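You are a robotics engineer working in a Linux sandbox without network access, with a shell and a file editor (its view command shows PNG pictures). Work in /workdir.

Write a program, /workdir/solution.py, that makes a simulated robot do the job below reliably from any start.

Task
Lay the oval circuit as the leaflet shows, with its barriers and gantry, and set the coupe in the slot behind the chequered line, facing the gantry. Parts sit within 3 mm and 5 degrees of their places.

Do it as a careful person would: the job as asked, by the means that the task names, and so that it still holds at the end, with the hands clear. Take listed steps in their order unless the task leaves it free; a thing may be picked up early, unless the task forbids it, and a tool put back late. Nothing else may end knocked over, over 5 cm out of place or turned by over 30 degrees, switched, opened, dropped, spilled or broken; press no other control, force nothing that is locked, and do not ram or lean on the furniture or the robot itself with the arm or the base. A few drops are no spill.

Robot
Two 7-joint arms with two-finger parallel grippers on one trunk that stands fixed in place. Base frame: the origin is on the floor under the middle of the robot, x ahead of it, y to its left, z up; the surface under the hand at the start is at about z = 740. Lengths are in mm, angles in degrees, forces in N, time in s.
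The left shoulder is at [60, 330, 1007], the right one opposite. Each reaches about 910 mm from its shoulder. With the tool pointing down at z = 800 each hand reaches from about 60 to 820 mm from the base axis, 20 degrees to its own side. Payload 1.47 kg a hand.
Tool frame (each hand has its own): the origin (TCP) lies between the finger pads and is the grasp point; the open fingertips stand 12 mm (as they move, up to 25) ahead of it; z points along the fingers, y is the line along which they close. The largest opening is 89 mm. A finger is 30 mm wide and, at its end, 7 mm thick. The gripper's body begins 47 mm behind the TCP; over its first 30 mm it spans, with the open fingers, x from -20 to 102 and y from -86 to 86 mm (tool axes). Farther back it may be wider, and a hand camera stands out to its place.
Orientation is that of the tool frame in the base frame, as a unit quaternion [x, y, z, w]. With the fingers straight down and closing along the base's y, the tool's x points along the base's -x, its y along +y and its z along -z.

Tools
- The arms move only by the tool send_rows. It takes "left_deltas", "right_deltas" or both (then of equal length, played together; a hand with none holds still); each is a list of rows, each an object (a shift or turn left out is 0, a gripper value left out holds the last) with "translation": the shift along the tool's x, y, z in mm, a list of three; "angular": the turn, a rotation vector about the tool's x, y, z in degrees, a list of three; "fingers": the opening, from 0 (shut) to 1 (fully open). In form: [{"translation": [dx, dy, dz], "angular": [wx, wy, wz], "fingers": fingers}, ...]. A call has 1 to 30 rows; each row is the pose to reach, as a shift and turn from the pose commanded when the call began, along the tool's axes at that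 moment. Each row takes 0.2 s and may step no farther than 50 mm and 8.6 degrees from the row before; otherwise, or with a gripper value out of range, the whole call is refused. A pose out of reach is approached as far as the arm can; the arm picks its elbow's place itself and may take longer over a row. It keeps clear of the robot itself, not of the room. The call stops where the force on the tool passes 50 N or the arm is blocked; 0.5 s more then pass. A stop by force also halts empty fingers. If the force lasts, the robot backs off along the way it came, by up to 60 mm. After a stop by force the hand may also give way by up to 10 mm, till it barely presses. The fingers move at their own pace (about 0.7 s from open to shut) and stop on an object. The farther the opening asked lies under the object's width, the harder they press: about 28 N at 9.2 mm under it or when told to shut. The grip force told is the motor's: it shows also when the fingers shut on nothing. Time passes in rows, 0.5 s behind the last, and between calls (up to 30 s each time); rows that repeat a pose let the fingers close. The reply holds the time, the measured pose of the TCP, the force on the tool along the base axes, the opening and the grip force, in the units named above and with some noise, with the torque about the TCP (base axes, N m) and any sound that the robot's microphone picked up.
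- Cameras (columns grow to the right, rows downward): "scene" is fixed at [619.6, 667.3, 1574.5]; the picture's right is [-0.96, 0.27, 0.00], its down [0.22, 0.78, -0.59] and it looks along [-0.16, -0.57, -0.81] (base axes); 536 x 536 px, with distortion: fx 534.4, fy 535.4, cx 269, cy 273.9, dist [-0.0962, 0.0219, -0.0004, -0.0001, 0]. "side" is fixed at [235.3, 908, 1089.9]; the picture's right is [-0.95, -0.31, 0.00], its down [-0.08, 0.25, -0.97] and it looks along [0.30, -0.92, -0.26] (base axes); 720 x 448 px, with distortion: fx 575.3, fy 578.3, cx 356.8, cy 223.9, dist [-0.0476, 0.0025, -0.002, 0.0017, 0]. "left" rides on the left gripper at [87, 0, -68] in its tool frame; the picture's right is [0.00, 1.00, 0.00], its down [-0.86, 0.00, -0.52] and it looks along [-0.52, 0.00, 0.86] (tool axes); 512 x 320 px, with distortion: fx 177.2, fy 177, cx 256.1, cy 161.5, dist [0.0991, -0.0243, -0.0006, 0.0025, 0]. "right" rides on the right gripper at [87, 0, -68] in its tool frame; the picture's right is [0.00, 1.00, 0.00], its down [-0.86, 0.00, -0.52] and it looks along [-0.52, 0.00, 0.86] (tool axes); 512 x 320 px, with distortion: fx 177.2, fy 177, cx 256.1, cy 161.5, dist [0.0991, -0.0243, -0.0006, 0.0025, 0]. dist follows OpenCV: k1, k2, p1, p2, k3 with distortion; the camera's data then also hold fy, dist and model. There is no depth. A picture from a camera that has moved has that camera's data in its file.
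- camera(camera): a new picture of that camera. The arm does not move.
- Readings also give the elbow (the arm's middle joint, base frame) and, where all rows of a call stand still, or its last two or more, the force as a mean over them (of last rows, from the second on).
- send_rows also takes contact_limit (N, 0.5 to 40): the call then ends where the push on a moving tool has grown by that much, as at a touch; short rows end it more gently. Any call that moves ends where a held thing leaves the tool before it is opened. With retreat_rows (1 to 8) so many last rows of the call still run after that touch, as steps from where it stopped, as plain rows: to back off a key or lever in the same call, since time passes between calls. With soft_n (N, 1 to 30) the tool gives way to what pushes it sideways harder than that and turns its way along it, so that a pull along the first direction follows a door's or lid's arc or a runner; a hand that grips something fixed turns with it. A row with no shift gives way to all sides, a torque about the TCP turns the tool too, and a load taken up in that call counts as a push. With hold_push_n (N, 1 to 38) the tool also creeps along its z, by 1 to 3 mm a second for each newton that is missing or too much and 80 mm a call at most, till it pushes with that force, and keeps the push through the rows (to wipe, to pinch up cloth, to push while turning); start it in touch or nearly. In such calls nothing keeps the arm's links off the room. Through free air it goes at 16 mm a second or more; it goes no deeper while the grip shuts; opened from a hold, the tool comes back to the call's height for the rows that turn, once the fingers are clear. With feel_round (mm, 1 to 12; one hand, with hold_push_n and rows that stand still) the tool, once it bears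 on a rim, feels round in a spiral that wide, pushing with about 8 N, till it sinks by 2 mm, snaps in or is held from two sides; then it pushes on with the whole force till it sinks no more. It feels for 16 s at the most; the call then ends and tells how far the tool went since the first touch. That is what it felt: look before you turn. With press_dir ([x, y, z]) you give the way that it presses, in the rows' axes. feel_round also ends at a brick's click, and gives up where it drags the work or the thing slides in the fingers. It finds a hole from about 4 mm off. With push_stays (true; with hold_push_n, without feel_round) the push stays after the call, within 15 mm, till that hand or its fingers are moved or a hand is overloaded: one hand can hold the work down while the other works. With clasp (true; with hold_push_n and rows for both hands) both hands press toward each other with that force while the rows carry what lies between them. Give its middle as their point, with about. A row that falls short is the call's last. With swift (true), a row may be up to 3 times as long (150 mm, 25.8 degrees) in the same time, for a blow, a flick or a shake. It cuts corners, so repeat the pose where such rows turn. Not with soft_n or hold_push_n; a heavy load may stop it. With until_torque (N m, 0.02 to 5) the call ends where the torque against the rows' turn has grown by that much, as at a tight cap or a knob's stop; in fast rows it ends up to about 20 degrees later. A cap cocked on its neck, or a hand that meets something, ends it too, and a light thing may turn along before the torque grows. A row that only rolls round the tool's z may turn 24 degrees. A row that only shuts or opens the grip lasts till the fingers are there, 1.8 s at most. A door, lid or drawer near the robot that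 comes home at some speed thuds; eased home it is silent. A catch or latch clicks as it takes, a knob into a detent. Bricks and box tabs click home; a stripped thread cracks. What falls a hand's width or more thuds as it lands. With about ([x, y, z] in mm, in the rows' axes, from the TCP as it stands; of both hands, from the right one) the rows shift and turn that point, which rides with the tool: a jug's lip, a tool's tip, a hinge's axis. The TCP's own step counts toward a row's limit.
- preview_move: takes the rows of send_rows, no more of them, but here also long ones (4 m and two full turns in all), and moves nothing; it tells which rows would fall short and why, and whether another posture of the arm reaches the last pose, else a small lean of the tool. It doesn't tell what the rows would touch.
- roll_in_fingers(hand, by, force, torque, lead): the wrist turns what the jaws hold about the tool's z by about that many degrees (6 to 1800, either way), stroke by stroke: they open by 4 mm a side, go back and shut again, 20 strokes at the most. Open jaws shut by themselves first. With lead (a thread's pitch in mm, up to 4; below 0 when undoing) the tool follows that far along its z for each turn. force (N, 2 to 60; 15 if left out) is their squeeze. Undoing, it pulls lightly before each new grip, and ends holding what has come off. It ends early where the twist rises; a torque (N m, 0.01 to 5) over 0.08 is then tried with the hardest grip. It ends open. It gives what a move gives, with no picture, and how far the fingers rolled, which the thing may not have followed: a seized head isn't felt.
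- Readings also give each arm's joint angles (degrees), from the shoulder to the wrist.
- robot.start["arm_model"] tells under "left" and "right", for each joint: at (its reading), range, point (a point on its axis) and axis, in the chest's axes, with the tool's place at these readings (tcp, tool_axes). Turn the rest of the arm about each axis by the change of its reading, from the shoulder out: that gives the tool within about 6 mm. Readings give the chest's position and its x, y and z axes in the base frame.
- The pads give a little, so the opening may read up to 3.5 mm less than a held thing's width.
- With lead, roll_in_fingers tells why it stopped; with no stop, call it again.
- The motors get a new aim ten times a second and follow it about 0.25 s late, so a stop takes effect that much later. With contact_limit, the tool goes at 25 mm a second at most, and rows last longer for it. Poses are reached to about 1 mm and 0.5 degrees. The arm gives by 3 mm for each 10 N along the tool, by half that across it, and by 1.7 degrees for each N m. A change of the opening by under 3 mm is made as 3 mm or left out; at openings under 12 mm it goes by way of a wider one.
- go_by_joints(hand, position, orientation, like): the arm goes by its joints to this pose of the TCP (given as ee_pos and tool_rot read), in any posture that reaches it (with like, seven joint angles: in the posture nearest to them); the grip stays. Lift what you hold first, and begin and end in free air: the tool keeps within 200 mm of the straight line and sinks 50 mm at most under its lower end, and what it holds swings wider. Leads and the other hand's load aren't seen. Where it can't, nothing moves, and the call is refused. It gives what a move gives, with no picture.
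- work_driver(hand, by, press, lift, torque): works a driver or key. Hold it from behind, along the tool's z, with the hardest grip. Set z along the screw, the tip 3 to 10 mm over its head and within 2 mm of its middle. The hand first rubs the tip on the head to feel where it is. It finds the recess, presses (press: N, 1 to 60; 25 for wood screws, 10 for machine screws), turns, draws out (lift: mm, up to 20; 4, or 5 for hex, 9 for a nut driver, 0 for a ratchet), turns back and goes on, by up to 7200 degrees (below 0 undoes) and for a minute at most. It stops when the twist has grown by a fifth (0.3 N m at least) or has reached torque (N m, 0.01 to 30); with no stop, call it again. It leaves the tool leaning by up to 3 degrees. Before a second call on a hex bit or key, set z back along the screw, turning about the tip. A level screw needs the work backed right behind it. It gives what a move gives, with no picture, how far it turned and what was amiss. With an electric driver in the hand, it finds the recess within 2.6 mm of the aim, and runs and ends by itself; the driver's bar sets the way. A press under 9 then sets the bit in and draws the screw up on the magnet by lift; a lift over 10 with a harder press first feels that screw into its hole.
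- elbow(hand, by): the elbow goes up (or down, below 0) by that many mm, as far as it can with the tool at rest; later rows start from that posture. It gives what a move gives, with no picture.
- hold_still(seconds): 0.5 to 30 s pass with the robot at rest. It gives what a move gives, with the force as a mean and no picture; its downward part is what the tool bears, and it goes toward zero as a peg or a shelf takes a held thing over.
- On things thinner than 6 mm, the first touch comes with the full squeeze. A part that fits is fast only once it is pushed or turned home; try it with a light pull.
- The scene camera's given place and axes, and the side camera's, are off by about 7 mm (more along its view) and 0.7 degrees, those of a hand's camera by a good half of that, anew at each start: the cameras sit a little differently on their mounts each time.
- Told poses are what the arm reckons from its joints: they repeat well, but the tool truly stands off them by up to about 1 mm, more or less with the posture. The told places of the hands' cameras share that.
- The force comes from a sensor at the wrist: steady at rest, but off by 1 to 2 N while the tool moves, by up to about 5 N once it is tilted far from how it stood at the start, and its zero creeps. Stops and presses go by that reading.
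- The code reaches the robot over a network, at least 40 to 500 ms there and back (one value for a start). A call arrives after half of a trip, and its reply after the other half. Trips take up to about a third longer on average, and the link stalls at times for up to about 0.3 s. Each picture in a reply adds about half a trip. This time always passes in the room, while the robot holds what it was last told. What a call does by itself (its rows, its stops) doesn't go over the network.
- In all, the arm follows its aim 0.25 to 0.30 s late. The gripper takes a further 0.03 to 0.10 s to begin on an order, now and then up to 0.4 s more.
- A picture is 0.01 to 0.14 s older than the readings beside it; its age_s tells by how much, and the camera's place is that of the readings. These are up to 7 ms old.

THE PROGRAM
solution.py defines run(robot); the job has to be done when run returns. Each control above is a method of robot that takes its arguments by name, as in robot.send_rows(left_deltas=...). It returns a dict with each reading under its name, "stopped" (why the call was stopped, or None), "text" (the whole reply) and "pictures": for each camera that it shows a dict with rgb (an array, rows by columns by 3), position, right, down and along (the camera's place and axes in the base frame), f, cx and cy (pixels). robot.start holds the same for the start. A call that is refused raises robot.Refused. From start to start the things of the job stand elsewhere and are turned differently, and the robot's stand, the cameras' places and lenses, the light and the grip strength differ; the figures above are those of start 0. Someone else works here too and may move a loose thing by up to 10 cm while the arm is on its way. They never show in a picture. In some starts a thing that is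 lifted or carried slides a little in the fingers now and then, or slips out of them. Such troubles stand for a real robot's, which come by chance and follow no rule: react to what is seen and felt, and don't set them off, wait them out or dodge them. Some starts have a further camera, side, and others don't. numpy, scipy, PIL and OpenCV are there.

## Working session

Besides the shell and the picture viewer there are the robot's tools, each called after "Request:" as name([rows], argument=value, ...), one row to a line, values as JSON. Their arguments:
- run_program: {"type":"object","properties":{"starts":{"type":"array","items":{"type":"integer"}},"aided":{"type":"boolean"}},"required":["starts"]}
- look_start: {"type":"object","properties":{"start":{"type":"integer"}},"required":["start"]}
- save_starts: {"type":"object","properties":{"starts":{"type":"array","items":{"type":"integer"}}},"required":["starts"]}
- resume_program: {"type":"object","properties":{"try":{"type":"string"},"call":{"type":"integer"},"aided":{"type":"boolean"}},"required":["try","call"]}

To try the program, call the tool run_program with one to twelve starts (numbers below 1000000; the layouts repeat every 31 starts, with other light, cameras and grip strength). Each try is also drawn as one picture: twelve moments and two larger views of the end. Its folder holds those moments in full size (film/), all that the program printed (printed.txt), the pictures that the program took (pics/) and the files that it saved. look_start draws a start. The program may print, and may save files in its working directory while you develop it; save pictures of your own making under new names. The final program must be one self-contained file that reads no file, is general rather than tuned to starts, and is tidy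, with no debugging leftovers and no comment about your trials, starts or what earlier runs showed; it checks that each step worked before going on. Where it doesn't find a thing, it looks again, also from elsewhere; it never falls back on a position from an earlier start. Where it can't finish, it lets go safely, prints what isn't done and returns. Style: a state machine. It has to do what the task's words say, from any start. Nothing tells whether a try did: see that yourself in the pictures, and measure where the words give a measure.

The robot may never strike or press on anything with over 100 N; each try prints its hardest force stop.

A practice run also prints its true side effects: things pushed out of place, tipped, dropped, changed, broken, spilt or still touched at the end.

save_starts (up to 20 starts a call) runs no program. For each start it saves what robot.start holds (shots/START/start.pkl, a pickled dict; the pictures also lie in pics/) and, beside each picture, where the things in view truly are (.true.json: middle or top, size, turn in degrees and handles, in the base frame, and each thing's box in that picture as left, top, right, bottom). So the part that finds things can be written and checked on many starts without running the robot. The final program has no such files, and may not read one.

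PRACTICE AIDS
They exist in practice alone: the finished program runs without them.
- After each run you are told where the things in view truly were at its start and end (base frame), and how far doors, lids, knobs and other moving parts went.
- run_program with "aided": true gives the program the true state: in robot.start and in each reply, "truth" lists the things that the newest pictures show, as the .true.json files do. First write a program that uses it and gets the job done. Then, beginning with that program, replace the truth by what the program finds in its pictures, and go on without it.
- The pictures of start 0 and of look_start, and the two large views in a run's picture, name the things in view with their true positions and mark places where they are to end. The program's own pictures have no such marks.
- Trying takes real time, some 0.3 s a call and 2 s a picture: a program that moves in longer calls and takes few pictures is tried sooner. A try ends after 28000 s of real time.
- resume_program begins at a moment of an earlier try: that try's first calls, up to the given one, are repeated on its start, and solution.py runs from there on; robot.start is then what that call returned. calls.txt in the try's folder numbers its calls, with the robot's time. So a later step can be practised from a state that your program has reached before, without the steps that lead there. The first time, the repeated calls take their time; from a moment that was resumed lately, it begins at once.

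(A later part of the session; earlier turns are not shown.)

```bash
cd /workdir; cat src/h_job.py
```

```text
# ---------------------------------------------------------------- the job

SET = {TERMINAL: 1, CURVE: 4, SHORT: 2, COUPE: 1, GANTRY: 1, BARRIER: 4}
RIM = {CURVE: 10.0, SHORT: 10.0, BARRIER: 8.0, GANTRY: 8.0, COUPE: 3.0}
GUIDE_PIN = np.array([25.0, 0.0, 0.0])
HOVER, LEAN = 4.0, 3.5
SURVEY = [(-80, 215, -12), (60, 215, -12), (0, 340, -90), (0, 110, -90)]
SECOND_SURVEY = [(70, 100, -30), (-90, 90, -30), (70, 350, -20), (-80, 360, -20), (-50, 440, -90), (80, 440, -90)]
PARKED = {"left": (380, 450, 1020), "right": (435, -330, 1060)}
IN_HAND = np.array([3, 0.4, 3, 0.5, 5, 0.7])
JUST_GRIPPED = np.array([3, 1, 0.01, 0.01, 0.01, 2])
JUST_TIPPED = np.array([0.01, 1, 3, 0.01, 0.01, 2])
LAID = np.array([2, 2, 0.01, 0.01, 0.01, 2])
MOST_APPROACHES, MOST_SETBACKS, MOST_INSPECTIONS = 70, 8, 3

Joint = namedtuple("Joint", "point pose")


def about(point, turn):
    return frame(*point) @ turn @ inverse(frame(*point))


def rolled(arm, pose, joints):
    """The pose rolled toward the middle of the wrist's range, so that the camera sees from another side."""
    return pose @ frame(yaw=arm.side * np.copysign(60, joints[6]))


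class Pecks:
    """Where to try a joint next, given where it did not go in."""

    def __init__(self):
        self.grid = np.stack(np.meshgrid(*[np.arange(-3, 3.1, 0.25)] * 2, indexing="ij"), -1)
        self.belief = 1 / (1 + (self.grid ** 2).sum(-1) / 0.8) ** 2.5

    def next(self):
        return self.grid.reshape(-1, 2)[cv2.blur(self.belief, (5, 5), borderType=cv2.BORDER_CONSTANT).argmax()]

    def failed(self, aimed, landed):
        for spot, factor in ((landed, 0.1), (aimed, 0.5)):
            self.belief[np.linalg.norm(self.grid - spot, axis=-1) < 0.7] *= factor


class Job:
    """The state machine: each state does one step, checks it and returns the next state."""

    def __init__(self, robot):
        self.robot = robot
        self.arms = [Arm(robot, "left"), Arm(robot, "right")]
        self.parked = set()
        self.parts, self.places, self.wanted = [], [], Counter(SET)
        self.lost, self.disproved, self.setbacks = [], [], []
        self.planner = self.plan = self.hold = None
        self.approaches = self.inspections = self.retries = 0

    def run(self):
        state = self.locate_mat
        while state:
            trace(self, state)  # dev
            try:
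                state = state()
            except Slipped:
                state = self.recover
            except self.robot.Refused as refusal:
                print("A move was refused:", refusal)
                state = self.report if state in (self.abandon, self.finish) else self.abandon

    # ------------------------------------------------------------ moving about

    @staticmethod
    def rise(arm):
        lack = transit_height(arm.pose) - arm.pose[2, 3]
        if lack > 5:
            arm.lower(-lack)

    def park(self, arm):
        if arm not in self.parked:
            self.rise(arm)
            if arm.travel(arm.on_mat(frame(*PARKED[arm.name], yaw=-25 * arm.side) @ DOWN)):
                self.parked.add(arm)

    def go_over(self, arm, pose):
        """Takes an empty hand to a pose above the mat, with the other hand out of the way."""
        for other in self.arms:
            if other is not arm:
                self.park(other)
        self.parked.discard(arm)
        self.rise(arm)
        return arm.travel(pose)

    def viewpoints(self, spots):
        arms = sorted(self.arms, key=lambda arm: arm in self.parked)
        return [(arm, frame(x, arm.side * y, TRANSIT_HEIGHT, arm.side * yaw) @ DOWN)
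                for arm in arms for x, y, yaw in spots]

    def vantages(self, point):
        """Two poses of a hand from which its camera sees a point from different sides."""
        point = np.clip(point[:2], (-150, -470), (150, 520))
        for back, arm in itertools.product((0, 40, 80, 120), sorted(self.arms, key=lambda arm: arm in self.parked)):
            out = point - apply(inverse(arm.mat), arm.linkage.points[0])[:2]
            (x, y), yaw = point - back * out / np.linalg.norm(out), np.degrees(np.arctan2(out[1], out[0]))
            poses = [frame(x, y, TRANSIT_HEIGHT, yaw - arm.side * turn) @ DOWN for turn in (25, 100)]
            if reach_cost(arm, poses[0]) < 2:
                return [(arm, pose) for pose in poses]
        return []

    # ------------------------------------------------------------ keeping track of the parts

    def others(self, part):
        return [other for other in self.parts if other is not part]

    def missing(self):
        return self.wanted - Counter(part.model for part in self.parts)

    def search_area(self, middle=(0, 0), radius=np.inf):
        """The cells of the search raster that lie on the table, beside the leaflet and round a point."""
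        x, y, (low, high) = SEARCH_X[:, None], SEARCH_Y, self.planner.leaflet
        return ((x > TABLE_EDGE + 10) & ((x < LEAFLET_FOOT + 20) | (y < low) | (y > high))
                & (np.hypot(x - middle[0], y - middle[1]) < radius))

    def find_missing(self, views):
        for model, count in self.missing().items():
            self.parts += search(model, count, views, self.parts, self.search_area(), disproved=self.disproved)

    def lose(self, part, hints=()):
        """Forgets where a part is, so that it is looked for, first near its last pose."""
        note('LOSE', part.model.name, six(part.pose))  # dev
        self.parts.remove(part)
        self.lost.append((part, hints))
        self.disproved.append(part)

    def look(self, arm):
        """Takes a picture, and checks that the loose parts that it shows well are still there."""
        view = arm.look()
        for part in [part for part in self.parts if np.linalg.norm(part.middle - view.pose[:3, 3]) < 280]:
            views = [] if part.place else clear_views(part, [view], self.others(part))
            if views and share_in_view(part, views[0]) > 0.8:
                result = fit(part.model, part.pose, views, FLAT, (1, 0), part.rest.pose)
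                note('refresh', part.model.name, result.match, step_between(part.pose, result.pose))  # dev
                if result.match < LOOKS[part.model].good - 0.2 or gap_between(part.pose, result.pose)[0] > 6:
                    self.lose(part)
        return view

    def look_from(self, viewpoints):
        return [self.look(arm) for arm, pose in viewpoints if self.go_over(arm, pose)]

    def examine(self, part, views):
        """Measures a part anew; tells whether the views show it, and else has it looked for."""
        result = measure(part, views, self.others(part))
        note('examine', part.model.name, result.match, round(result.seen), six(result.pose), step_between(part.pose, result.pose))  # dev
        if result.match < LOOKS[part.model].good - 0.12 * (gap_between(part.pose, result.pose)[0] < 3):
            self.lose(part)
            return False
        part.pose = result.pose
        return True

    # ------------------------------------------------------------ the circuit

    def open_places(self):
        return [place for place in self.places if not any(part.place is place for part in self.parts)]

    def reserved(self):
        return [apply(place.pose, place.model.cloud) for place in self.open_places()]

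    def hosts(self, place):
        """The laid pieces of track that a part in this place joins or stands on."""
        track = [part for part in self.parts if part.place and part.place is not place and part.model.ends]
        if not place.model.ends:
            return [part for part in track if gap_between(part.place.pose, place.pose)[0] < 55]
        return [part for part in track if any(gap_between(place.pose @ own, part.place.pose @ end)[0] < 5
                                              for own in place.model.ends for end in part.model.ends)]

    def joints(self, place):
        """For each host of a place: the point of the part that meets it, and the part's pose that fits there."""
        joints = []
        for host in self.hosts(place):
            points = [end[:3, 3] for end in place.model.ends] or [GUIDE_PIN * (place.model is COUPE)]
            point = min(points, key=lambda point: np.linalg.norm(apply(place.pose, point) - host.middle))
            fitting = host.pose @ inverse(host.place.pose) @ place.pose
            if place.model.ends:
                turn = np.clip(wrap(yaw_of(place.pose) - yaw_of(fitting)), -0.4, 0.4)
                fitting = fitting @ about(point, frame(yaw=turn))
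            joints.append(Joint(point, fitting))
        return joints

    def sits_in(self, pose, place):
        """Whether a part in this pose has gone home in a place, judged against the track beside or under it."""
        def near(fitting):
            miss = step_between(fitting, pose)
            level = abs(miss[2]) < 2.2 and np.hypot(*miss[3:5]) < tilt
            return level and np.hypot(*miss[:2]) < shift and abs(miss[5]) < 3.5

        shift, tilt = (2.0, 1.8) if place.model is COUPE else (4.0, 3.2)
        return any(near(joint.pose) for joint in self.joints(place))

    def take_stock(self):
        """Counts the parts that sit in an open place as laid."""
        for place, part in itertools.product(self.open_places(), self.parts):
            for pose in alike(part.model, part.pose) if part.model is place.model and not part.place else []:
                if self.sits_in(pose, place):
                    part.pose, part.place = levelled(pose, place.pose[2, 3]), place

    def measure_hosts(self, place, view):
        for host in self.hosts(place):
            seen = fit(host.model, host.pose, [view.without(self.others(host))], LAID, (2, 1, 0))
            note('host', host.place.name, seen.match, round(seen.seen), step_between(host.pose, seen.pose)[[0, 1, 5]], step_between(host.place.pose, seen.pose)[[0, 1, 5]])  # dev
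            if seen.seen > 3500 and seen.match > 0.5:
                host.pose = seen.pose

    def setback(self, reason):
        """Notes that the plan failed, so that another is preferred."""
        print(f"Setback with a {self.plan.part.model.name}: {reason}")
        note('SETBACK', reason)  # dev
        self.setbacks.append(self.plan)

    def penalty(self, plan):
        """The extra cost of a plan like one that failed, or of one whose camera would look away from the joint."""
        tool = inverse(plan.target @ plan.grip.tool)
        hosts = self.hosts(plan.place) if plan.place and plan.part.model.ends else []
        blind = bool(hosts) and all(apply(tool, host.middle)[0] < 0 for host in hosts)
        failures = sum(failed.arm is plan.arm and failed.grip is plan.grip
                       and (failed.part is plan.part or plan.part.toppled) for failed in self.setbacks)
        return 3 * blind + 4 * failures

    # ------------------------------------------------------------ the part in the hand

    def load_at(self, point):
        return apply(self.plan.arm.pose @ self.hold, point)

    def bring(self, pose, **options):
        return self.plan.arm.move(pose @ inverse(self.hold), **options)

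    def look_at_load(self):
        """Measures how the part sits in the fingers, and its hosts; tells whether its hold is still known well."""
        arm, part, _, _, _, place = self.plan
        view = arm.look()
        part.pose = arm.pose @ self.hold
        result = fit(part.model, part.pose, [view], IN_HAND, (1, 0), self.hold)
        if result.match < LOOKS[part.model].good:
            wider = fit(part.model, part.pose, [view], 3 * IN_HAND, (3, 2, 1, 0), self.hold)
            result = best_fit(result, wider)
        moved = view.pixels(apply(result.pose, part.model.cloud)) - view.pixels(part.cloud)
        slid = np.linalg.norm(moved, axis=1).mean() > 3
        note('load', result.match, round(result.seen), step_between(part.pose, result.pose), 'px', np.linalg.norm(moved, axis=1).mean())  # dev
        sharp = bool(part.model.ends) and result.match > LOOKS[part.model].good
        if sharp or slid:
            part.pose, self.hold = result.pose, inverse(arm.pose) @ result.pose
        self.measure_hosts(place, view)
        return sharp or not slid

    def peck(self, pose, point, clear, depth):
        """Tries spots round a pose of the held part, from clear above it, till its point sinks by that depth."""
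        arm, pecks, wanted = self.plan.arm, Pecks(), apply(pose, point)
        for _ in range(8):
            offset = pecks.next()
            above = frame(*offset, clear) @ pose @ inverse(self.hold)
            arm.settle(above, apply(self.hold, point), pace=4, contact_limit=8)
            before = self.load_at(point) - wanted  # dev
            arm.lower(self.load_at(point)[2] - wanted[2] + depth, pace=1.5, contact_limit=3)
            miss = self.load_at(point) - wanted
            note('peck', offset, before, miss, bool(arm.stopped), arm.force[2])  # dev
            if miss[2] < -depth / 2:
                return True
            pecks.failed(offset, miss[:2])
            arm.lower(miss[2] - clear)
        return False

    def feel_for_pin(self, pose):
        """Corrects the coupe's hold by the height at which its guide pin touches the track; tells whether it did."""
        arm = self.plan.arm
        self.bring(pose @ frame(0, -4.2, HOVER), pace=4, contact_limit=6)
        arm.lower(HOVER + 4, pace=1.5, contact_limit=3)
        touched, error = bool(arm.stopped), self.load_at(GUIDE_PIN)[2] - apply(pose, GUIDE_PIN)[2]
        note('pin', error, arm.force[2], bool(arm.stopped))  # dev
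        if touched:
            self.hold = inverse(arm.pose) @ raised(arm.pose @ self.hold, -error)
        arm.lower(-HOVER)
        return touched

    # ------------------------------------------------------------ states: finding out

    def locate_mat(self):
        """Finds the mat in the first pictures, or in new ones with the arms out of the way."""
        pictures = self.robot.start["pictures"]
        for _ in range(2):
            mat = find_mat([View(picture) for picture in pictures.values()], NOMINAL_MAT, 240, range(-12, 13, 3))
            if mat is not None:
                for arm in self.arms:
                    arm.mat = mat
                return self.survey
            for arm in self.arms:
                self.park(arm)
            pictures = {name: self.robot.camera(camera=name)["pictures"][name] for name in pictures}
        return self.finish

    def survey(self):
        """Looks over the mat with both hands, which also calibrates their cameras, and finds the parts."""
        views = []
        for spots in (SURVEY, SECOND_SURVEY):
            for arm, pose in self.viewpoints(spots):
                view = self.go_over(arm, pose) and arm.calibration_picture(self.arms, views)
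                if view:
                    views.append(view)
            self.planner = Planner(self.arms, self.parts, find_leaflet(views), self.penalty)
            self.find_missing(views)
            if not self.missing():
                break
        for part in self.parts:
            note('found', part.model.name, six(part.pose))  # dev
            if part.model is TERMINAL:
                part.pose = levelled(part.pose, 0)
                part.place, self.places = Place("terminal track", TERMINAL, part.pose), circuit_places(part.pose)
        return self.choose if self.places else self.finish

    def look_for_missing(self):
        """Looks for lost parts near where they were, then all over the table."""
        views = []
        while self.lost:
            part, hints = self.lost.pop(0)
            views = self.look_from(self.vantages(part.middle))
            if views and part.model in self.missing():
                area = self.search_area(part.middle, 150)
                self.parts += search(part.model, 1, views, self.parts, area, hints, self.disproved)
        for spots in (SURVEY, SECOND_SURVEY):
            if self.missing():
                views += self.look_from(self.viewpoints(spots))
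                self.find_missing(views)
        self.lost = []
        for model, count in self.missing().items():
            print("Not found:", model.name)
            self.wanted[model] -= count
        return self.choose

    def review(self):
        """Looks over the whole mat, in case a part has been moved into the way."""
        self.look_from(self.viewpoints(SURVEY))
        return self.choose

    def choose(self):
        """Plans the next carry for the first place that can be filled."""
        if self.missing():
            return self.look_for_missing
        self.take_stock()
        for place in self.open_places() if self.approaches < MOST_APPROACHES else []:
            if self.hosts(place) and sum(failed.place is place for failed in self.setbacks) < MOST_SETBACKS:
                self.plan = self.planner.next_carry(place, self.reserved())
                if self.plan:
                    return self.approach
        return self.inspect

    def inspect(self):
        """Checks every laid part once more, and takes up again what is amiss."""
        self.inspections += 1
        terminal = next(part for part in self.parts if part.model is TERMINAL)
        spots = [apply(terminal.pose, (x, y, 0)) for x, y in ((100, -85), (0, -20), (-100, -85))]
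        views = self.look_from([viewpoint for spot in spots for viewpoint in self.vantages(spot)])
        for part in [part for part in self.parts if part.place and part is not terminal]:
            if self.examine(part, views) and not self.sits_in(part.pose, part.place):
                note('AMISS', part.place.name)  # dev
                part.place = None
        if not self.open_places() or self.inspections == MOST_INSPECTIONS:
            return self.finish
        self.wanted, self.disproved = Counter(SET), []
        return self.review

    # ------------------------------------------------------------ states: picking up

    def approach(self):
        """Measures the planned part from two sides on the way down to it."""
        arm, part, grip, opening = self.plan[:4]
        self.approaches, self.retries, planned = self.approaches + 1, 0, part.pose
        above = overhead(planned @ grip.entry)
        joints = arm.linkage.upright(arm.in_base(above))
        if joints is None or not self.go_over(arm, rolled(arm, above, joints)):
            self.setback("the hand could not get over it")
            return self.choose
        view = self.look(arm)
        if self.lost:
            return self.choose
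        if not arm.move(above, planned @ grip.entry @ frame(z=-32), opening=opening):
            self.setback("the hand could not get down to it")
            return self.choose
        if not self.examine(part, [view, arm.look()]):
            return self.choose
        self.take_stock()
        distance, angle = gap_between(planned, part.pose)
        return self.grasp if distance < 5 and angle < 6 and not part.place else self.choose

    def grasp(self):
        """Grips the part and measures how it sits in the fingers."""
        arm, part, grip, opening = self.plan[:4]
        entry = part.pose @ grip.entry
        arm.move(entry @ frame(z=-24))
        arm.move(entry, pace=5, contact_limit=6)
        if gap_between(arm.pose, entry)[0] > 3 or not arm.grip(grip.width):
            self.setback("the fingers did not get hold of it")
            arm.open(opening)
            arm.move(entry @ frame(z=-32), pace=12)
            return self.choose
        miss, closing = step_between(arm.pose @ inverse(grip.entry), part.pose), grip.tool[:3, 1]
        kept = np.r_[miss[:3] - closing * (closing @ miss[:3]), closing * (closing @ miss[3:])]
        self.hold = inverse(grip.tool) @ nudge(kept)
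        if part.toppled:
            self.setbacks.append(self.plan)
        else:
            views = clear_views(part, [arm.look()], self.others(part))
            freedom = JUST_GRIPPED if grip.entry is grip.tool else JUST_TIPPED
            result = fit(part.model, arm.pose @ self.hold, views, freedom, (1, 0))
            note('hold', arm.opening, result.match, round(result.seen), kept, step_between(arm.pose @ self.hold, result.pose))  # dev
            if result.match > LOOKS[part.model].good:
                self.hold = inverse(arm.pose) @ result.pose
        return self.carry

    def carry(self):
        """Takes the part to above its target."""
        arm, part, grip, _, target, place = self.plan
        if place and gap_between(target, place.pose)[1] > 90:
            self.hold, self.plan = self.hold @ frame(yaw=180), self.plan._replace(target=place.pose)
        end = raised(way_in(self.plan), RIM[part.model] + HOVER if place else 0) @ inverse(self.hold)
        load = load_points(part.model, self.hold, grip.width)
        path = self.planner.around(part).route(arm, arm.joints, arm.pose, end, load)
        note('path', len(path or []), max([(pose @ self.hold)[2, 3] for pose in path or []], default=0.0))  # dev
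        if not path or not arm.follow(path):
            self.setback("it could not be carried there")
            return self.divert
        if not place:
            return self.set_down
        if self.look_at_load():
            return self.enter_slot if part.model is COUPE else self.enter
        print(f"A {part.model.name} slid in the fingers; it is set down and gripped anew.")
        return self.divert

    # ------------------------------------------------------------ states: putting down

    def enter(self):
        """Feels the part into its joints or onto its pegs; a piece between two others goes in end by end."""
        place, rim = self.plan.place, RIM[self.plan.part.model]
        self.bring(raised(self.joints(place)[0].pose, rim + HOVER), pace=8, contact_limit=6)
        if not self.look_at_load():
            return self.divert
        joints = sorted(self.joints(place), key=lambda joint: apply(self.hold, joint.point)[0])
        lean = frame(pitch=LEAN * np.sign(joints[0].point[0]) * (len(joints) > 1))
        for (point, pose), clear in zip(joints, (2.5, 1.7)):
            if not self.peck(raised(pose, rim) @ about(point, lean), point, clear, 2.4 if len(joints) > 1 else 3.0):
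                return self.retry
        return self.press_home

    def enter_slot(self):
        """Feels the coupe's guide pin into the slot, nose down."""
        pose = raised(self.joints(self.plan.place)[0].pose, RIM[COUPE])
        self.bring(raised(pose, HOVER), pace=8, contact_limit=6)
        self.plan.arm.look()
        pose = pose @ about(GUIDE_PIN, frame(pitch=LEAN))
        return self.press_home if self.feel_for_pin(pose) and self.peck(pose, GUIDE_PIN, 2.5, 3.0) else self.retry

    def press_home(self):
        """Levels the part, lowers it the rest of the way, and feels whether it gets all the way down."""
        arm, part, place = self.plan.arm, self.plan.part, self.plan.place
        here, home = arm.on_mat(arm.aim) @ self.hold, place.pose[2, 3]
        height = min(here[2, 3], home + 6.5, apply(here, GUIDE_PIN)[2] + 0.5 if part.model is COUPE else np.inf)
        self.bring(levelled(here, height), pace=2, contact_limit=5)
        if part.model.ends and not arm.stopped:
            arm.settle(raised(place.pose, 2.0) @ inverse(self.hold), pace=1.5, contact_limit=8)
        arm.lower(max(self.load_at(np.zeros(3))[2] - home + 1.5, 1), pace=1.2, contact_limit=3)
        note('seat', step_between(place.pose, arm.pose @ self.hold), arm.force, bool(arm.stopped))  # dev
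        return self.release if self.load_at(np.zeros(3))[2] - home < min(RIM[part.model] - 0.5, 3.5) else self.retry

    def retry(self):
        """Lifts a part that did not go in, to try once more or to set it aside."""
        arm, part, place = self.plan.arm, self.plan.part, self.plan.place
        arm.lower(self.load_at(np.zeros(3))[2] - place.pose[2, 3] - RIM[part.model] - HOVER, pace=4)
        self.retries += 1
        if self.retries < 2 and part.model is not COUPE:
            return self.enter
        self.setback("it did not go in")
        return self.divert

    def divert(self):
        """Changes the plan to setting the part down in a free spot, or else right where it is."""
        self.retries += 1
        spot = self.planner.way_aside(self.plan, self.hold, self.reserved()) if self.retries < 5 else None
        self.plan = self.plan._replace(target=self.under_load() if spot is None else spot, place=None)
        return self.set_down if spot is None else self.carry

    def under_load(self):
        pose = self.plan.arm.pose @ self.hold
        return raised(pose, -apply(pose, self.plan.part.model.corners)[:, 2].min() - MAT_THICKNESS)

    def set_down(self):
        """Lowers the part till it rests on what is under it."""
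        if self.bring(raised(self.plan.target, 8), pace=8, contact_limit=6):
            self.bring(raised(self.plan.target, -1.5), pace=1.5, contact_limit=3)
        return self.release

    def release(self):
        """Lets go and draws the fingers back."""
        arm, part, grip, _, _, place = self.plan
        part.pose = arm.pose @ self.hold
        if tilt_of(part.pose) < 75:
            part.pose = levelled(part.pose, place.pose[2, 3] if place else 0)
        arm.open(self.planner.around(part).best_opening(arm.pose, grip.width, (7, 2.5))[1])
        arm.move(arm.on_mat(arm.aim) @ frame(z=-32), pace=12)
        return self.check

    def check(self):
        """Measures the part from two sides on the way up from it."""
        arm, part, place = self.plan.arm, self.plan.part, self.plan.place
        views, above = [arm.look()], overhead(arm.on_mat(arm.aim) @ frame(z=32))
        arm.move(above, rolled(arm, above, arm.joints))
        views.append(arm.look())
        if self.examine(part, views) and place:
            self.measure_hosts(place, views[0])
            self.take_stock()
        if place and part.place is not place:
            self.setback("it does not sit in its place")
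        return self.review if self.retries > 2 else self.choose

    def recover(self):
        """Takes the hand away from a part that slipped out of it, and has the part looked for."""
        arm, part, grip = self.plan[:3]
        print(f"A {part.model.name} slipped out of the fingers.")
        part.pose = arm.pose @ self.hold
        hints = [levelled(tool @ self.hold, z) for tool in arm.last_stretch() for z in (0, TRACK_HEIGHT)]
        self.lose(part, hints)
        self.disproved.remove(part)
        arm.open(grip.width + 5)
        arm.move(arm.on_mat(arm.aim) @ frame(z=-32), pace=12)
        return self.choose

    # ------------------------------------------------------------ states: ending

    def abandon(self):
        """Sets down what a hand holds."""
        if self.plan and self.plan.arm.loaded:
            self.plan = self.plan._replace(target=self.under_load(), place=None)
            self.set_down()
            self.release()
        return self.finish

    def finish(self):
        for arm in self.arms:
            self.park(arm)
        return self.report

    def report(self):
        left = [place.name for place in self.open_places()] if self.places else ["the whole circuit"]
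        print("Not done: " + ", ".join(left) if left else "The circuit is laid and the coupe is in its slot.")
```

```bash
cd /workdir; python tt.py 025_start212 349 365 terminal; cat tt.py; ls runs | tail -5; ls runs/025_start212 | head; ls runs/025_start212/pics | sed -n 1,400p | tail -60
```

```text
349 se l 26 [-27.2  -4.1  60. ] [-110.   -0.    0.] o 31.9 g 26.5 F [0.1, 0.1, 0.0]  
350 se l 6 [-9.9 25.7 62.1] [-90.  -0.   0.] o 31.9 g 25.8 F [0.2, 0.4, -0.4]  
351 cam [([92, 0, 12], -90, 0)]
352 se l 11 [74.8 15.4 47.9] [-90.  -0.  -0.] o 31.9 g 25.2 F [0.1, 0.1, -0.2]  
353 cam =
354 se l 2 [71.3 13.4 50.5] [-90.   3.   0.] o 31.9 g 26.1 F [2.8, 0.2, 0.5]  
355 se l 6 [71.1 13.3 42.6] [-90.   3.   0.] o 31.9 g 26.3 F [2.3, 1.7, 2.1]  
356 se l 1 [70.5 12.4 45.7] [-90.   3.  -0.] o 31.9 g 26.0 F [0.6, 0.5, 0.3]  
357 se l 1 [70.4 12.9 48.8] [-90.   3.  -0.] o 31.9 g 25.9 F [0.3, -0.1, 0.2]  
358 se l 8 [-1.  27.  54.3] [-90.  -0.  -0.] o 31.9 g 25.5 F [0.3, 0.2, -0.2]  
359 se l 2 [-0.4 27.  39.5] [-90.  -0.   0.] o 31.9 g 25.9 F [0.6, 0.1, -0.3]  
360 se l 7 [-0.9 27.5 32.1] [-90.  -0.   0.] o 31.9 g 25.4 F [0.5, 0.0, 0.4] stopped in row 7 (left hand): the forc 
361 se l 1 [-1.  27.5 32. ] [-90.  -0.   0.] o 46.0 g 0.1 F [0.4, 0.2, 0.2]  
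362 se l 3 [-1.3 26.8 64.8] [-90.  -0.   0.] o 46.0 g 0.1 F [0.2, 0.2, 0.3]  
363 cam [([89, 0, 12], -91, 0)]
364 se l 12 [ -0.4  27.  135.2] [-150.   -0.    0.] o 46.0 g 0.0 F [0.1, -0.9, 0.1]  
365 cam =
"""tt.py run from to [word]: calls with tool pose (mat-ish frame) and truth of things whose name has word"""
import sys,pickle,numpy as np
from scipy.spatial.transform import Rotation as R
s,log=pickle.load(open(f'runs/{sys.argv[1]}/log.pkl','rb'))
b=[t for r in [s]+[r for _,_,r in log if isinstance(r,dict)] for t in r.get('truth') or [] if 'board' in t['name']][0]['centre']; b=np.array([b[0],b[1],746])
last=None
for i,(n,kw,r) in enumerate(log,1):
    if not int(sys.argv[2])<=i<=int(sys.argv[3]): continue
    if not isinstance(r,dict): print(i,n,'REFUSED',r[:100]); continue
    a=kw.get('camera') or kw.get('hand') or ('left' if 'left_deltas' in kw else 'right')
    if n=='camera':
        t=[(np.int32(np.array(t['centre'])-b).tolist(),int(t['yaw']),t['tilt']) for t in r.get('truth') or [] if len(sys.argv)>4 and sys.argv[4] in t['name']]
        print(i,'cam',t if t!=last else '='); last=t; continue
    e=(R.from_quat(r[a+'_tool_rot'])*R.from_euler('y',180,degrees=True)).as_euler('ZYX',degrees=True)
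    print(i,n[:2],a[0],len(kw.get(a+'_deltas',[])),(np.array(r[a+'_ee_pos'])-b).round(1),e.round(0),'o',r[a+'_opening'],'g',r[a+'_gripper_force'],'F',r[a+'_force'],(r['stopped'] or '')[:38], 'SOUND '+r['text'][r['text'].find('sound'):][:60] if 'sound' in r['text'] else '')
025_start217
025_start218
025_start219
025_start220
025_start221
calls.txt
film
film.png
log.pkl
pics
printed.txt
records.pkl
searches.pkl
solution.py
trace.txt
365_right.json
365_right.png
367_right.json
367_right.png
371_right.json
371_right.png
377_right.json
377_right.png
380_right.json
380_right.png
383_left.json
383_left.png
385_left.json
385_left.png
389_left.json
389_left.png
392_left.json
392_left.png
395_left.json
395_left.png
405_left.json
405_left.png
407_left.json
407_left.png
409_left.json
409_left.png
411_left.json
411_left.png
415_left.json
415_left.png
422_left.json
422_left.png
424_left.json
424_left.png
426_left.json
426_left.png
428_left.json
428_left.png
432_left.json
432_left.png
434_left.json
434_left.png
437_left.json
437_left.png
447_left.json
447_left.png
449_left.json
449_left.png
451_left.json
451_left.png
453_left.json
453_left.png
455_left.json
455_left.png
457_left.json
457_left.png
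459_left.json
459_left.png
462_left.json
462_left.png
```

```bash
cd /workdir; cat src/g_planning.py
```

```text
# ---------------------------------------------------------------- planning a carry

Grip = namedtuple("Grip", "tool entry width effort stance", defaults=[UPRIGHT])
Place = namedtuple("Place", "name model pose")
Plan = namedtuple("Plan", "arm part grip opening target place")

TRANSIT_HEIGHT = 135.0
SHORTEST_REACH, LONGEST_REACH = 235.0, 712.0
WRIST_TO_TCP = 247.0


def grips_at(site, width, leans, effort=0.0, bite=0.0):
    """The tool poses on a part for either way round and each lean.

    The fingertips go past the site by the bite; with no bite, their lower corner stays level with it.
    """
    grips = []
    for turn, lean in itertools.product((0, 180), sorted({sign * lean for lean in leans for sign in (1, -1)})):
        tip = frame(pitch=lean) if bite else frame(-0.25 * lean, 0, 15 * np.sin(np.radians(abs(lean))), pitch=lean)
        tool = site @ frame(yaw=turn) @ tip @ DOWN @ frame(z=bite - fingertip(width))
        grips.append(Grip(tool, tool, width, effort + (min(abs(lean), 36) / 12) ** 2))
    return grips


def slanted(grips, site, rolls):
    """Grips that meet a light, thin wall at a slant, for more reach; it tips over to the pads as they shut."""
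    return [grip._replace(entry=site @ frame(roll=roll) @ inverse(site) @ grip.tool,
                          effort=grip.effort + 3 + (roll / 12) ** 2)
            for grip, roll in itertools.product(grips, rolls)]


GRIPS = {
    CURVE: [grip for angle in (0, 12, -12) for grip in
            grips_at(along_arc(CURVE_RADIUS, angle, 2) @ frame(0, 1), 57.8, (0, 10, 20), abs(angle) / 6)],
    SHORT: [grip for x in (0, 12, -12) for grip in grips_at(frame(x, 0, 2), 55.8, (0, 10, 20), abs(x) / 6)],
    BARRIER: ([grip for angle in (0, 6, -6) for grip in
               grips_at(along_arc(BARRIER_RADIUS, angle, 3) @ frame(0, 0.5), 3.4, (0, 10, 20, 30), abs(angle) / 3)]
              + grips_at(frame(0, 0.5, 11), 3.4, [0], 8)
              + slanted(grips_at(frame(0, 0.5, 6), 3.4, (0, 12)), frame(0, 0.5, 8), (-22, -13, 13, 22))),
    GANTRY: (grips_at(frame(z=48.3), 56.5, (0, 10, 20, 35), 0, 14)
             + grips_at(frame(z=48.3, yaw=90), 12.8, (0, 10, 20), 4, 8)),
    # Fingers that point slightly toward the coupe's tail would come down on its rear wheels.
    COUPE: ([grip for lean, z in ((0, 6.7), (8, 6.0), (16, 5.4)) for grip in grips_at(frame(-2, 0, z), 32.6, [lean])
             if not -0.2 < grip.tool[0, 2] < -0.1]
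            + grips_at(frame(z=2, yaw=90), 70, (0, 12), 8)),
}


def lying_grips(rest, point, yaw, width, leans, stance=None):
    """Grips on a point of a toppled part, which is then let go in the given stance, or else as it lay."""
    site = rigid(rest.pose[:3, :3].T, point) @ frame(yaw=yaw)
    return [grip._replace(stance=rest.pose if stance is None else stance) for grip in grips_at(site, width, leans)]


# These grips turn a toppled part upright, or far enough for it to fall on its feet.
RIGHTING = {
    HOLLOW_UP: [grip for side in (1, -1) for lean, z in ((35, 6), (45, 9), (55, 11))
                for grip in lying_grips(HOLLOW_UP, (side * BARRIER_HOLE[0], 11, z), 90, 9.5, [lean], frame(z=17))],
    ARCHED: lying_grips(ARCHED, (0, 3, 8), 0, 16, [0], BARRIER.resting(roll=-40)),
    FACE_DOWN: lying_grips(FACE_DOWN, (4, 0, 48), 0, 56.5, (35, 45, 55), UPRIGHT),
    ON_ONE_LEG: lying_grips(ON_ONE_LEG, (0, 8, 48), 90, 12.8, [45], UPRIGHT),
    ON_ROOF: lying_grips(ON_ROOF, (-8, 0, 15), 0, 32.6, [55], COUPE.resting(pitch=65)),
}
# These need less room, and only move it.
SHIFTING = {rest: [grip for site in sites for grip in lying_grips(rest, *site, (0, 15))] for rest, sites in {
    HOLLOW_UP: [((30, 2, 8), 0, 16), ((37.1, 11, 7), 90, 9.5), ((-30, 2, 8), 0, 16), ((-37.1, 11, 7), 90, 9.5)],
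    ARCHED: [((0, 5, 8), 0, 16), ((22, 8, 8), 0, 16), ((-22, 8, 8), 0, 16)],
    FACE_DOWN: [((3, 0, 48), 0, 56.5), ((3, 0, 48.3), 90, 15.2), ((3, 23.5, 25), 0, 7), ((3, -23.5, 25), 0, 7)],
    ON_ONE_LEG: [((0, 8, 48), 90, 12.8)],
    ON_ROOF: [((-4, 0, 12), 0, 32.6), ((-10, 0, 8.5), 0, 32.6)],
}.items()}


def circuit_places(terminal):
    """Where the parts go, in the leaflet's order."""
    bends = [("far right", 1, 135), ("far left", -1, -135), ("near right", 1, 45), ("near left", -1, -45)]
    bends = [(name, terminal @ frame(side * SHORT_LENGTH, -CURVE_RADIUS, yaw=yaw)) for name, side, yaw in bends]
    return ([Place(name + " curve", CURVE, centre @ frame(0, -CURVE_RADIUS)) for name, centre in bends]
            + [Place(name + " short straight", SHORT, terminal @ frame(side * SHORT_LENGTH / 2, -2 * CURVE_RADIUS))
               for name, side in (("right", 1), ("left", -1))]
            + [Place(name + " barrier", BARRIER, centre @ frame(0, -BARRIER_RADIUS, TRACK_HEIGHT))
               for name, centre in bends]
            + [Place("gantry", GANTRY, terminal @ frame(GANTRY_PEGS[0], 0, TRACK_HEIGHT)),
               Place("coupe", COUPE, terminal @ frame(COUPE_PLACE, 0, TRACK_HEIGHT))])


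def alike(model, pose):
    """The poses in which a part looks the same as in this one."""
    return [pose, pose @ frame(yaw=180)] if model in (SHORT, GANTRY) else [pose]


def way_in(plan):
    """The pose above which a carry ends: the coupe comes to its place from the infield, not over the gantry."""
    return plan.target @ frame(-10, -CURVE_RADIUS) if plan.place and plan.part.model is COUPE else plan.target


def hand_boxes(width, opening):
    """Low and high corners of boxes round the hand's +y half while its fingers go between these openings."""
    outer, tip = opening / 2, fingertip(width)
    return np.array([[(-15, width / 2, tip - 42), (15, outer + 7, tip)],
                     [(-8, width / 2, tip - 42), (8, outer + 14, tip - 8)],
                     [(-15, 0, -47), (15, outer + 19, tip - 41)],
                     [(-8, 0, -60), (8, outer + 33, tip - 48)],
                     [(-8, 0, -80), (8, outer + 51, tip - 59)],
                     [(-22, 0, -100), (35, 54, -47)],
                     [(35, 0, -110), (95, 15, -64)],
                     [(95, 0, -110), (110, 15, -76)],
                     [(-45, 0, -200), (45, 60, -100)]])


@functools.cache
def hand_points(width, opening):
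    grids = [np.stack(np.meshgrid(*np.linspace(low, high, 4).T), -1).reshape(-1, 3)
             for low, high in hand_boxes(width, opening)]
    return np.vstack(grids + [grid * [1, -1, 1] for grid in grids])


def load_points(model, hold, width):
    """Points of the hand and of what it holds, in the tool's axes."""
    return np.vstack([apply(hold, model.cloud[::9]), apply(hold, model.corners), hand_points(width, width)])


def reach_cost(arm, tool):
    """How awkward a tool pose is for an arm that has to stretch or fold up for it; infinite where it must not go."""
    tool, tilt = arm.in_base(tool), tilt_of(tool @ DOWN)
    stretch = np.linalg.norm(apply(tool, [0, 0, -WRIST_TO_TCP]) - arm.linkage.points[0])
    spare = stretch - SHORTEST_REACH - 1.5 * tilt
    if spare < 0 or stretch > LONGEST_REACH or arm.side * tool[1, 3] < -130 or tilt > 62:
        return np.inf
    return (max(stretch - 560, 0) / 110) ** 2 + max(stretch - 690, 0) / 8 + (max(80 - spare, 0) / 50) ** 2


def transit_height(tool):
    return TRANSIT_HEIGHT + 1.5 * max(tilt_of(tool @ DOWN) - 20, 0)


def overhead(tool):
    """The pose at transit height from which the hand goes down to a tool pose."""
    tool = tool @ frame(z=-40)
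    return raised(tool, max(transit_height(tool) - tool[2, 3], 10))


def distance_between(first, second):
    """The level distance between two clouds."""
    return cKDTree(first[:, :2]).query(second[::2, :2])[0].min()


class Surroundings:
    """What a hand and its load have to keep clear of: the other parts, the mat, the table and the leaflet."""

    CELL, CORNER = 4, np.array([-450, -750])

    def __init__(self, parts, leaflet):
        self.points, self.leaflet = np.vstack([part.cloud for part in parts]), leaflet
        self.relief = np.full((230, 375), TRACK_HEIGHT, np.float32)
        np.maximum.at(self.relief, self.cells(self.points), self.points[:, 2])
        self.relief = cv2.dilate(self.relief, np.ones((7, 7)))

    def cells(self, points):
        cells = (points[:, :2] - self.CORNER) // self.CELL
        return tuple(np.clip(cells, 0, np.array(self.relief.shape) - 1).astype(int).T)

    def leaflet_room(self, points):
        """How far points stay from the space that the leaflet may take up."""
        x, y, z = points.T
        ahead = (LEAFLET_FOOT - x) * np.sin(LEAFLET_SLOPE) + (z + MAT_THICKNESS) * np.cos(LEAFLET_SLOPE)
        return np.max([ahead, self.leaflet[0] - y, y - self.leaflet[1]], 0).min()

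    def hand_room(self, tool, width, opening):
        """The hand's distance from what is nearest; 0 where it would touch the mat or the table."""
        corners = apply(tool, hand_points(width, opening))
        floor = np.where((abs(corners[:, :2]) < MAT_HALF).all(1), 0, -MAT_THICKNESS)
        room = min(self.leaflet_room(corners) + 5, 10.0 * (corners[:, 2] > floor - 0.5).all())
        near = np.hypot(*(self.points[:, :2] - tool[:2, 3]).T) < 125 + 2 * tilt_of(tool @ DOWN)
        points = apply(inverse(tool), self.points[near])
        points[:, 1] = abs(points[:, 1])
        for low, high in hand_boxes(width, opening):
            room = np.linalg.norm(points - np.clip(points, low, high), axis=1).min(initial=room)
        return room

    def best_opening(self, tool, width, gaps):
        """The cost of and the opening for putting the hand in a place; the cost is infinite where it does not fit."""
        choices = []
        for gap in gaps:
            room = self.hand_room(tool, width, width + 2 * gap)
            choices.append((np.inf if room < 0.8 else max(0, 5 - room) + (max(gaps) - gap) / 4, width + 2 * gap))
        return min(choices)

    def carry_path(self, start, end, turn, bow, load):
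        """Tool poses that lift a load and take it low over the parts to above the end, bowed toward the robot."""
        rest = Rotation.from_matrix(start[:3, :3].T @ frame(yaw=-turn)[:3, :3] @ end[:3, :3]).as_rotvec(degrees=True)
        way = end[:3, 3] - start[:3, 3]
        count = int(max((np.linalg.norm(way) + 2 * bow) / 26, (abs(turn) + np.linalg.norm(rest)) / 5.5)) + 3
        poses = []
        for share in np.linspace(0, 1, 3 * count + 1):
            eased = share - 0.07 * np.sin(2 * np.pi * share)
            rotation = (frame(yaw=turn * eased) @ start @ nudge(np.r_[0, 0, 0, rest * eased]))[:3, :3]
            poses.append(rigid(rotation, start[:3, 3] + way * eased - [bow * np.sin(np.pi * share) ** 2, 0, 0]))
        loads = [apply(pose, load) for pose in poses]
        needs = np.array([pose[2, 3] + max((self.relief[self.cells(points)] - points[:, 2]).max(), 1) + 13
                          for pose, points in zip(poses, loads)])
        apart = abs(np.arange(len(poses))[::3, None] - np.arange(len(poses)))
        heights = (needs - 4 * np.maximum(apart - 3, 0)).max(1)
        lift = heights[0] - start[2, 3]
        return ([raised(start, by) for by in np.linspace(0, lift, int(lift / 10) + 2)[1:-1]]
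                + [raised(pose, height - pose[2, 3]) for pose, height in zip(poses[::3], heights)])

    def passable(self, arm, joints, path, load):
        """Whether an arm can follow a path from these joint angles, clear of the leaflet and the wall on the right."""
        for pose in path:
            joints = arm.linkage.solve(arm.in_base(pose), joints)
            if joints is None or arm.linkage.slack(joints) < 6 or self.leaflet_room(apply(pose, load)) < -5:
                return False
            elbow = arm.linkage.forward(joints)[1][3]
            if apply(inverse(arm.mat), elbow)[1] < -480 and elbow[1] < arm.linkage.points[0, 1] - 40:
                return False
        return True

    def route(self, arm, joints, start, end, load):
        """The lowest carry path that the arm can follow, turning either way round; None if there is none."""
        change = end[:3, :3] @ start[:3, :3].T
        short = np.degrees(np.arctan2(change[1, 0] - change[0, 1], change[0, 0] + change[1, 1]))
        middle = (start[0, 3] + end[0, 3]) / 2
        least = np.clip(middle - 30, 0, np.linalg.norm(end[:2, 3] - start[:2, 3]) / 5)
        bows = [least] + [least + more for more in (45, 90) if middle - least - more > -90]
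        for turn in (short, short - np.copysign(360, short)):
            paths = [self.carry_path(start, end, turn, bow, load) for bow in bows]
            paths.sort(key=lambda path: sum(pose[2, 3] - min(start[2, 3], end[2, 3]) for pose in path))
            for path in paths[:2]:
                if self.passable(arm, joints, path + [end], load):
                    return path
        return None


class Planner:
    """Chooses the next part to carry, the hand and grip for it, and free spots."""

    def __init__(self, arms, parts, leaflet, penalty):
        self.arms, self.parts, self.leaflet, self.penalty = arms, parts, leaflet, penalty

    def around(self, part):
        return Surroundings([other for other in self.parts if other is not part], self.leaflet)

    def options(self, part, grips, targets, place, around):
        """The ways to take a part to one of the targets that leave room for the hand, each with its cost."""
        options = []
        for grip in grips:
            start, poses = part.pose @ grip.entry, [target @ grip.stance for target in targets]
            reaches = [(reach_cost(arm, start) + reach_cost(arm, pose @ grip.tool), arm, pose)
                       for arm in self.arms for pose in poses]
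            reaches = [entry for entry in reaches if entry[0] < np.inf]
            cost, opening = around.best_opening(start, grip.width, (9, 4, 2.5)) if reaches else (np.inf, None)
            cost += grip.effort + (tilt_of(start @ DOWN) / 20) ** 2 + 8 * max(-start[2, 0] - 0.35, 0)
            for reach, arm, pose in reaches if cost < np.inf else []:
                plan, end = Plan(arm, part, grip, opening, pose, place), pose @ grip.tool
                crowding = around.best_opening(end, grip.width, (2.5,))[0] / 3
                way = abs(wrap(yaw_of(end) - yaw_of(start))) / 200 + np.linalg.norm(end[:2, 3] - start[:2, 3]) / 400
                options.append((cost + reach + self.penalty(plan) + crowding + way, plan))
        return options

    @staticmethod
    def workable(plan, around):
        """Whether the arm's joints allow all of a plan."""
        arm, start = plan.arm, plan.part.pose @ plan.grip.entry
        joints = arm.linkage.upright(arm.in_base(overhead(start)))
        if joints is None or arm.linkage.slack(joints) < 7:
            return False
        joints = arm.linkage.solve(arm.in_base(start), joints)
        load = load_points(plan.part.model, inverse(plan.grip.tool), plan.grip.width)
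        return joints is not None and around.route(arm, joints, start, way_in(plan) @ plan.grip.tool, load) is not None

    def cheapest(self, part, grips, targets, place, around, dearest=np.inf):
        """The cost of the cheapest workable plan that takes a part to one of the targets, and that plan."""
        for cost, plan in sorted(self.options(part, grips, targets, place, around), key=lambda option: option[0])[:16]:
            if cost < dearest and self.workable(plan, around):
                return cost, plan
        return np.inf, None

    def straight_to(self, part, place, around):
        grips = [] if part.toppled else GRIPS[part.model]
        return self.cheapest(part, grips, alike(part.model, place.pose), place, around)

    @staticmethod
    def free_spots(model, stance, taken):
        """Level poses on the mat, well clear of the taken points, over which a part may be let go in a stance."""
        taken, outline, spots = cKDTree(np.vstack(taken)[:, :2]), apply(stance, model.cloud[::23]), []
        for x, y, yaw in itertools.product(range(-125, 126, 25), range(-375, 376, 25), range(0, 360, 45)):
            pose = frame(x, y, 0, yaw)
            points = apply(pose, outline)[:, :2]
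            on_mat, by_stand = (abs(points) < MAT_HALF - 8).all(), ((points[:, 0] > 35) & (points[:, 1] < -305)).any()
            if on_mat and not by_stand and taken.query(points, distance_upper_bound=28)[0].min() > 27:
                spots.append(pose)
        return spots

    def to_free_spot(self, part, grips, around, reserved, aim, onward=None):
        """The cost of and a plan for setting a part down near a pose; onward gives the cost of going on from there."""
        def awkwardness(spot):
            reach = sorted(min(reach_cost(arm, spot @ frame(z=30) @ DOWN), 9) for arm in self.arms)
            return reach[0] + (reach[1] if onward else 0) + gap_between(spot, aim)[0] / 200

        spots = sorted(self.free_spots(part.model, grips[0].stance, [around.points] + reserved), key=awkwardness)
        best = np.inf, None
        for spot in spots[:16] + spots[16::max(len(spots) // 40, 1) | 1]:
            cost, plan = self.cheapest(part, grips, [spot], None, around, best[0])
            if plan and onward:
                cost += onward(Part(part.model, plan.target))
            if cost < best[0]:
                best = cost, plan
            if best[0] < (7 if onward else 4):
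                break
        return best

    def aside(self, part, reserved, place=None):
        """The cost of and a plan for setting a part down in a free spot, from which it can go on to a given place.

        A toppled part is stood up on the way, or else is first taken to where there is room for that.
        """
        def to_place(moved):
            return self.straight_to(moved, place, around)[0]

        def to_its_feet(moved):
            spots = [moved.pose @ inverse(part.rest.pose) @ frame(yaw=yaw) for yaw in range(0, 360, 90)]
            return self.cheapest(moved, RIGHTING[part.rest], spots, None, around)[0]

        around = self.around(part)
        if not part.toppled:
            aim, onward = (place.pose, to_place) if place else (part.pose, None)
            return self.to_free_spot(part, GRIPS[part.model], around, reserved, aim, onward)
        cost, plan = self.to_free_spot(part, RIGHTING[part.rest], around, reserved, part.pose)
        if plan:
            return cost, plan
        return self.to_free_spot(part, SHIFTING[part.rest], around, reserved, part.pose, to_its_feet)

    def next_carry(self, place, reserved):
        """The next carry toward filling a place: straight there, to a free spot first, or to clear the way."""
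        loose = [part for part in self.parts if part.place is None]
        suitable = [part for part in loose if part.model is place.model]
        site = apply(place.pose, place.model.cloud)
        in_the_way = [part for part in loose if supports(part, [other for other in self.parts if other.place])
                      or distance_between(site, part.cloud) < 7]
        if len(in_the_way) == 1 and in_the_way[0] in suitable:
            suitable, in_the_way = in_the_way, []
        if not in_the_way:
            choices = [(np.inf, None)]
            for part in suitable:
                cost, plan = self.straight_to(part, place, self.around(part))
                choices.append((cost - 1.5 * (distance_between(np.vstack(reserved), part.cloud) < 20), plan))
            for part in suitable if min(cost for cost, _ in choices) > 12 else []:
                cost, plan = self.aside(part, [], place)
                choices.append((cost + 5, plan))
            plan = min(choices, key=lambda choice: choice[0])[1]
            if plan:
                return plan
            crowded = np.vstack([site] + [part.cloud for part in suitable])
            gaps = {part: distance_between(crowded, part.cloud) for part in loose if part not in suitable}
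            in_the_way = sorted((part for part in gaps if gaps[part] < 45), key=gaps.get)
        for part in in_the_way:
            plan = self.aside(part, reserved + [other.cloud for other in suitable if other is not part])[1]
            if plan:
                return plan
        return None

    def way_aside(self, plan, hold, reserved):
        """A free spot for the part that is already in the hand; None if the arm can reach none."""
        arm, part, grip = plan[:3]
        around, load, here = self.around(part), load_points(part.model, hold, grip.width), arm.pose @ hold
        poses = [spot @ grip.stance for spot in self.free_spots(part.model, grip.stance, [around.points] + reserved)]
        for pose in sorted(poses, key=lambda pose: np.dot(gap_between(here, pose), (1, 0.7)))[:200]:
            end = pose @ inverse(hold)
            if (reach_cost(arm, end) + around.best_opening(end, grip.width, (2.5,))[0] < np.inf
                    and around.route(arm, arm.joints, arm.pose, end, load)):
                return pose
        return None
```

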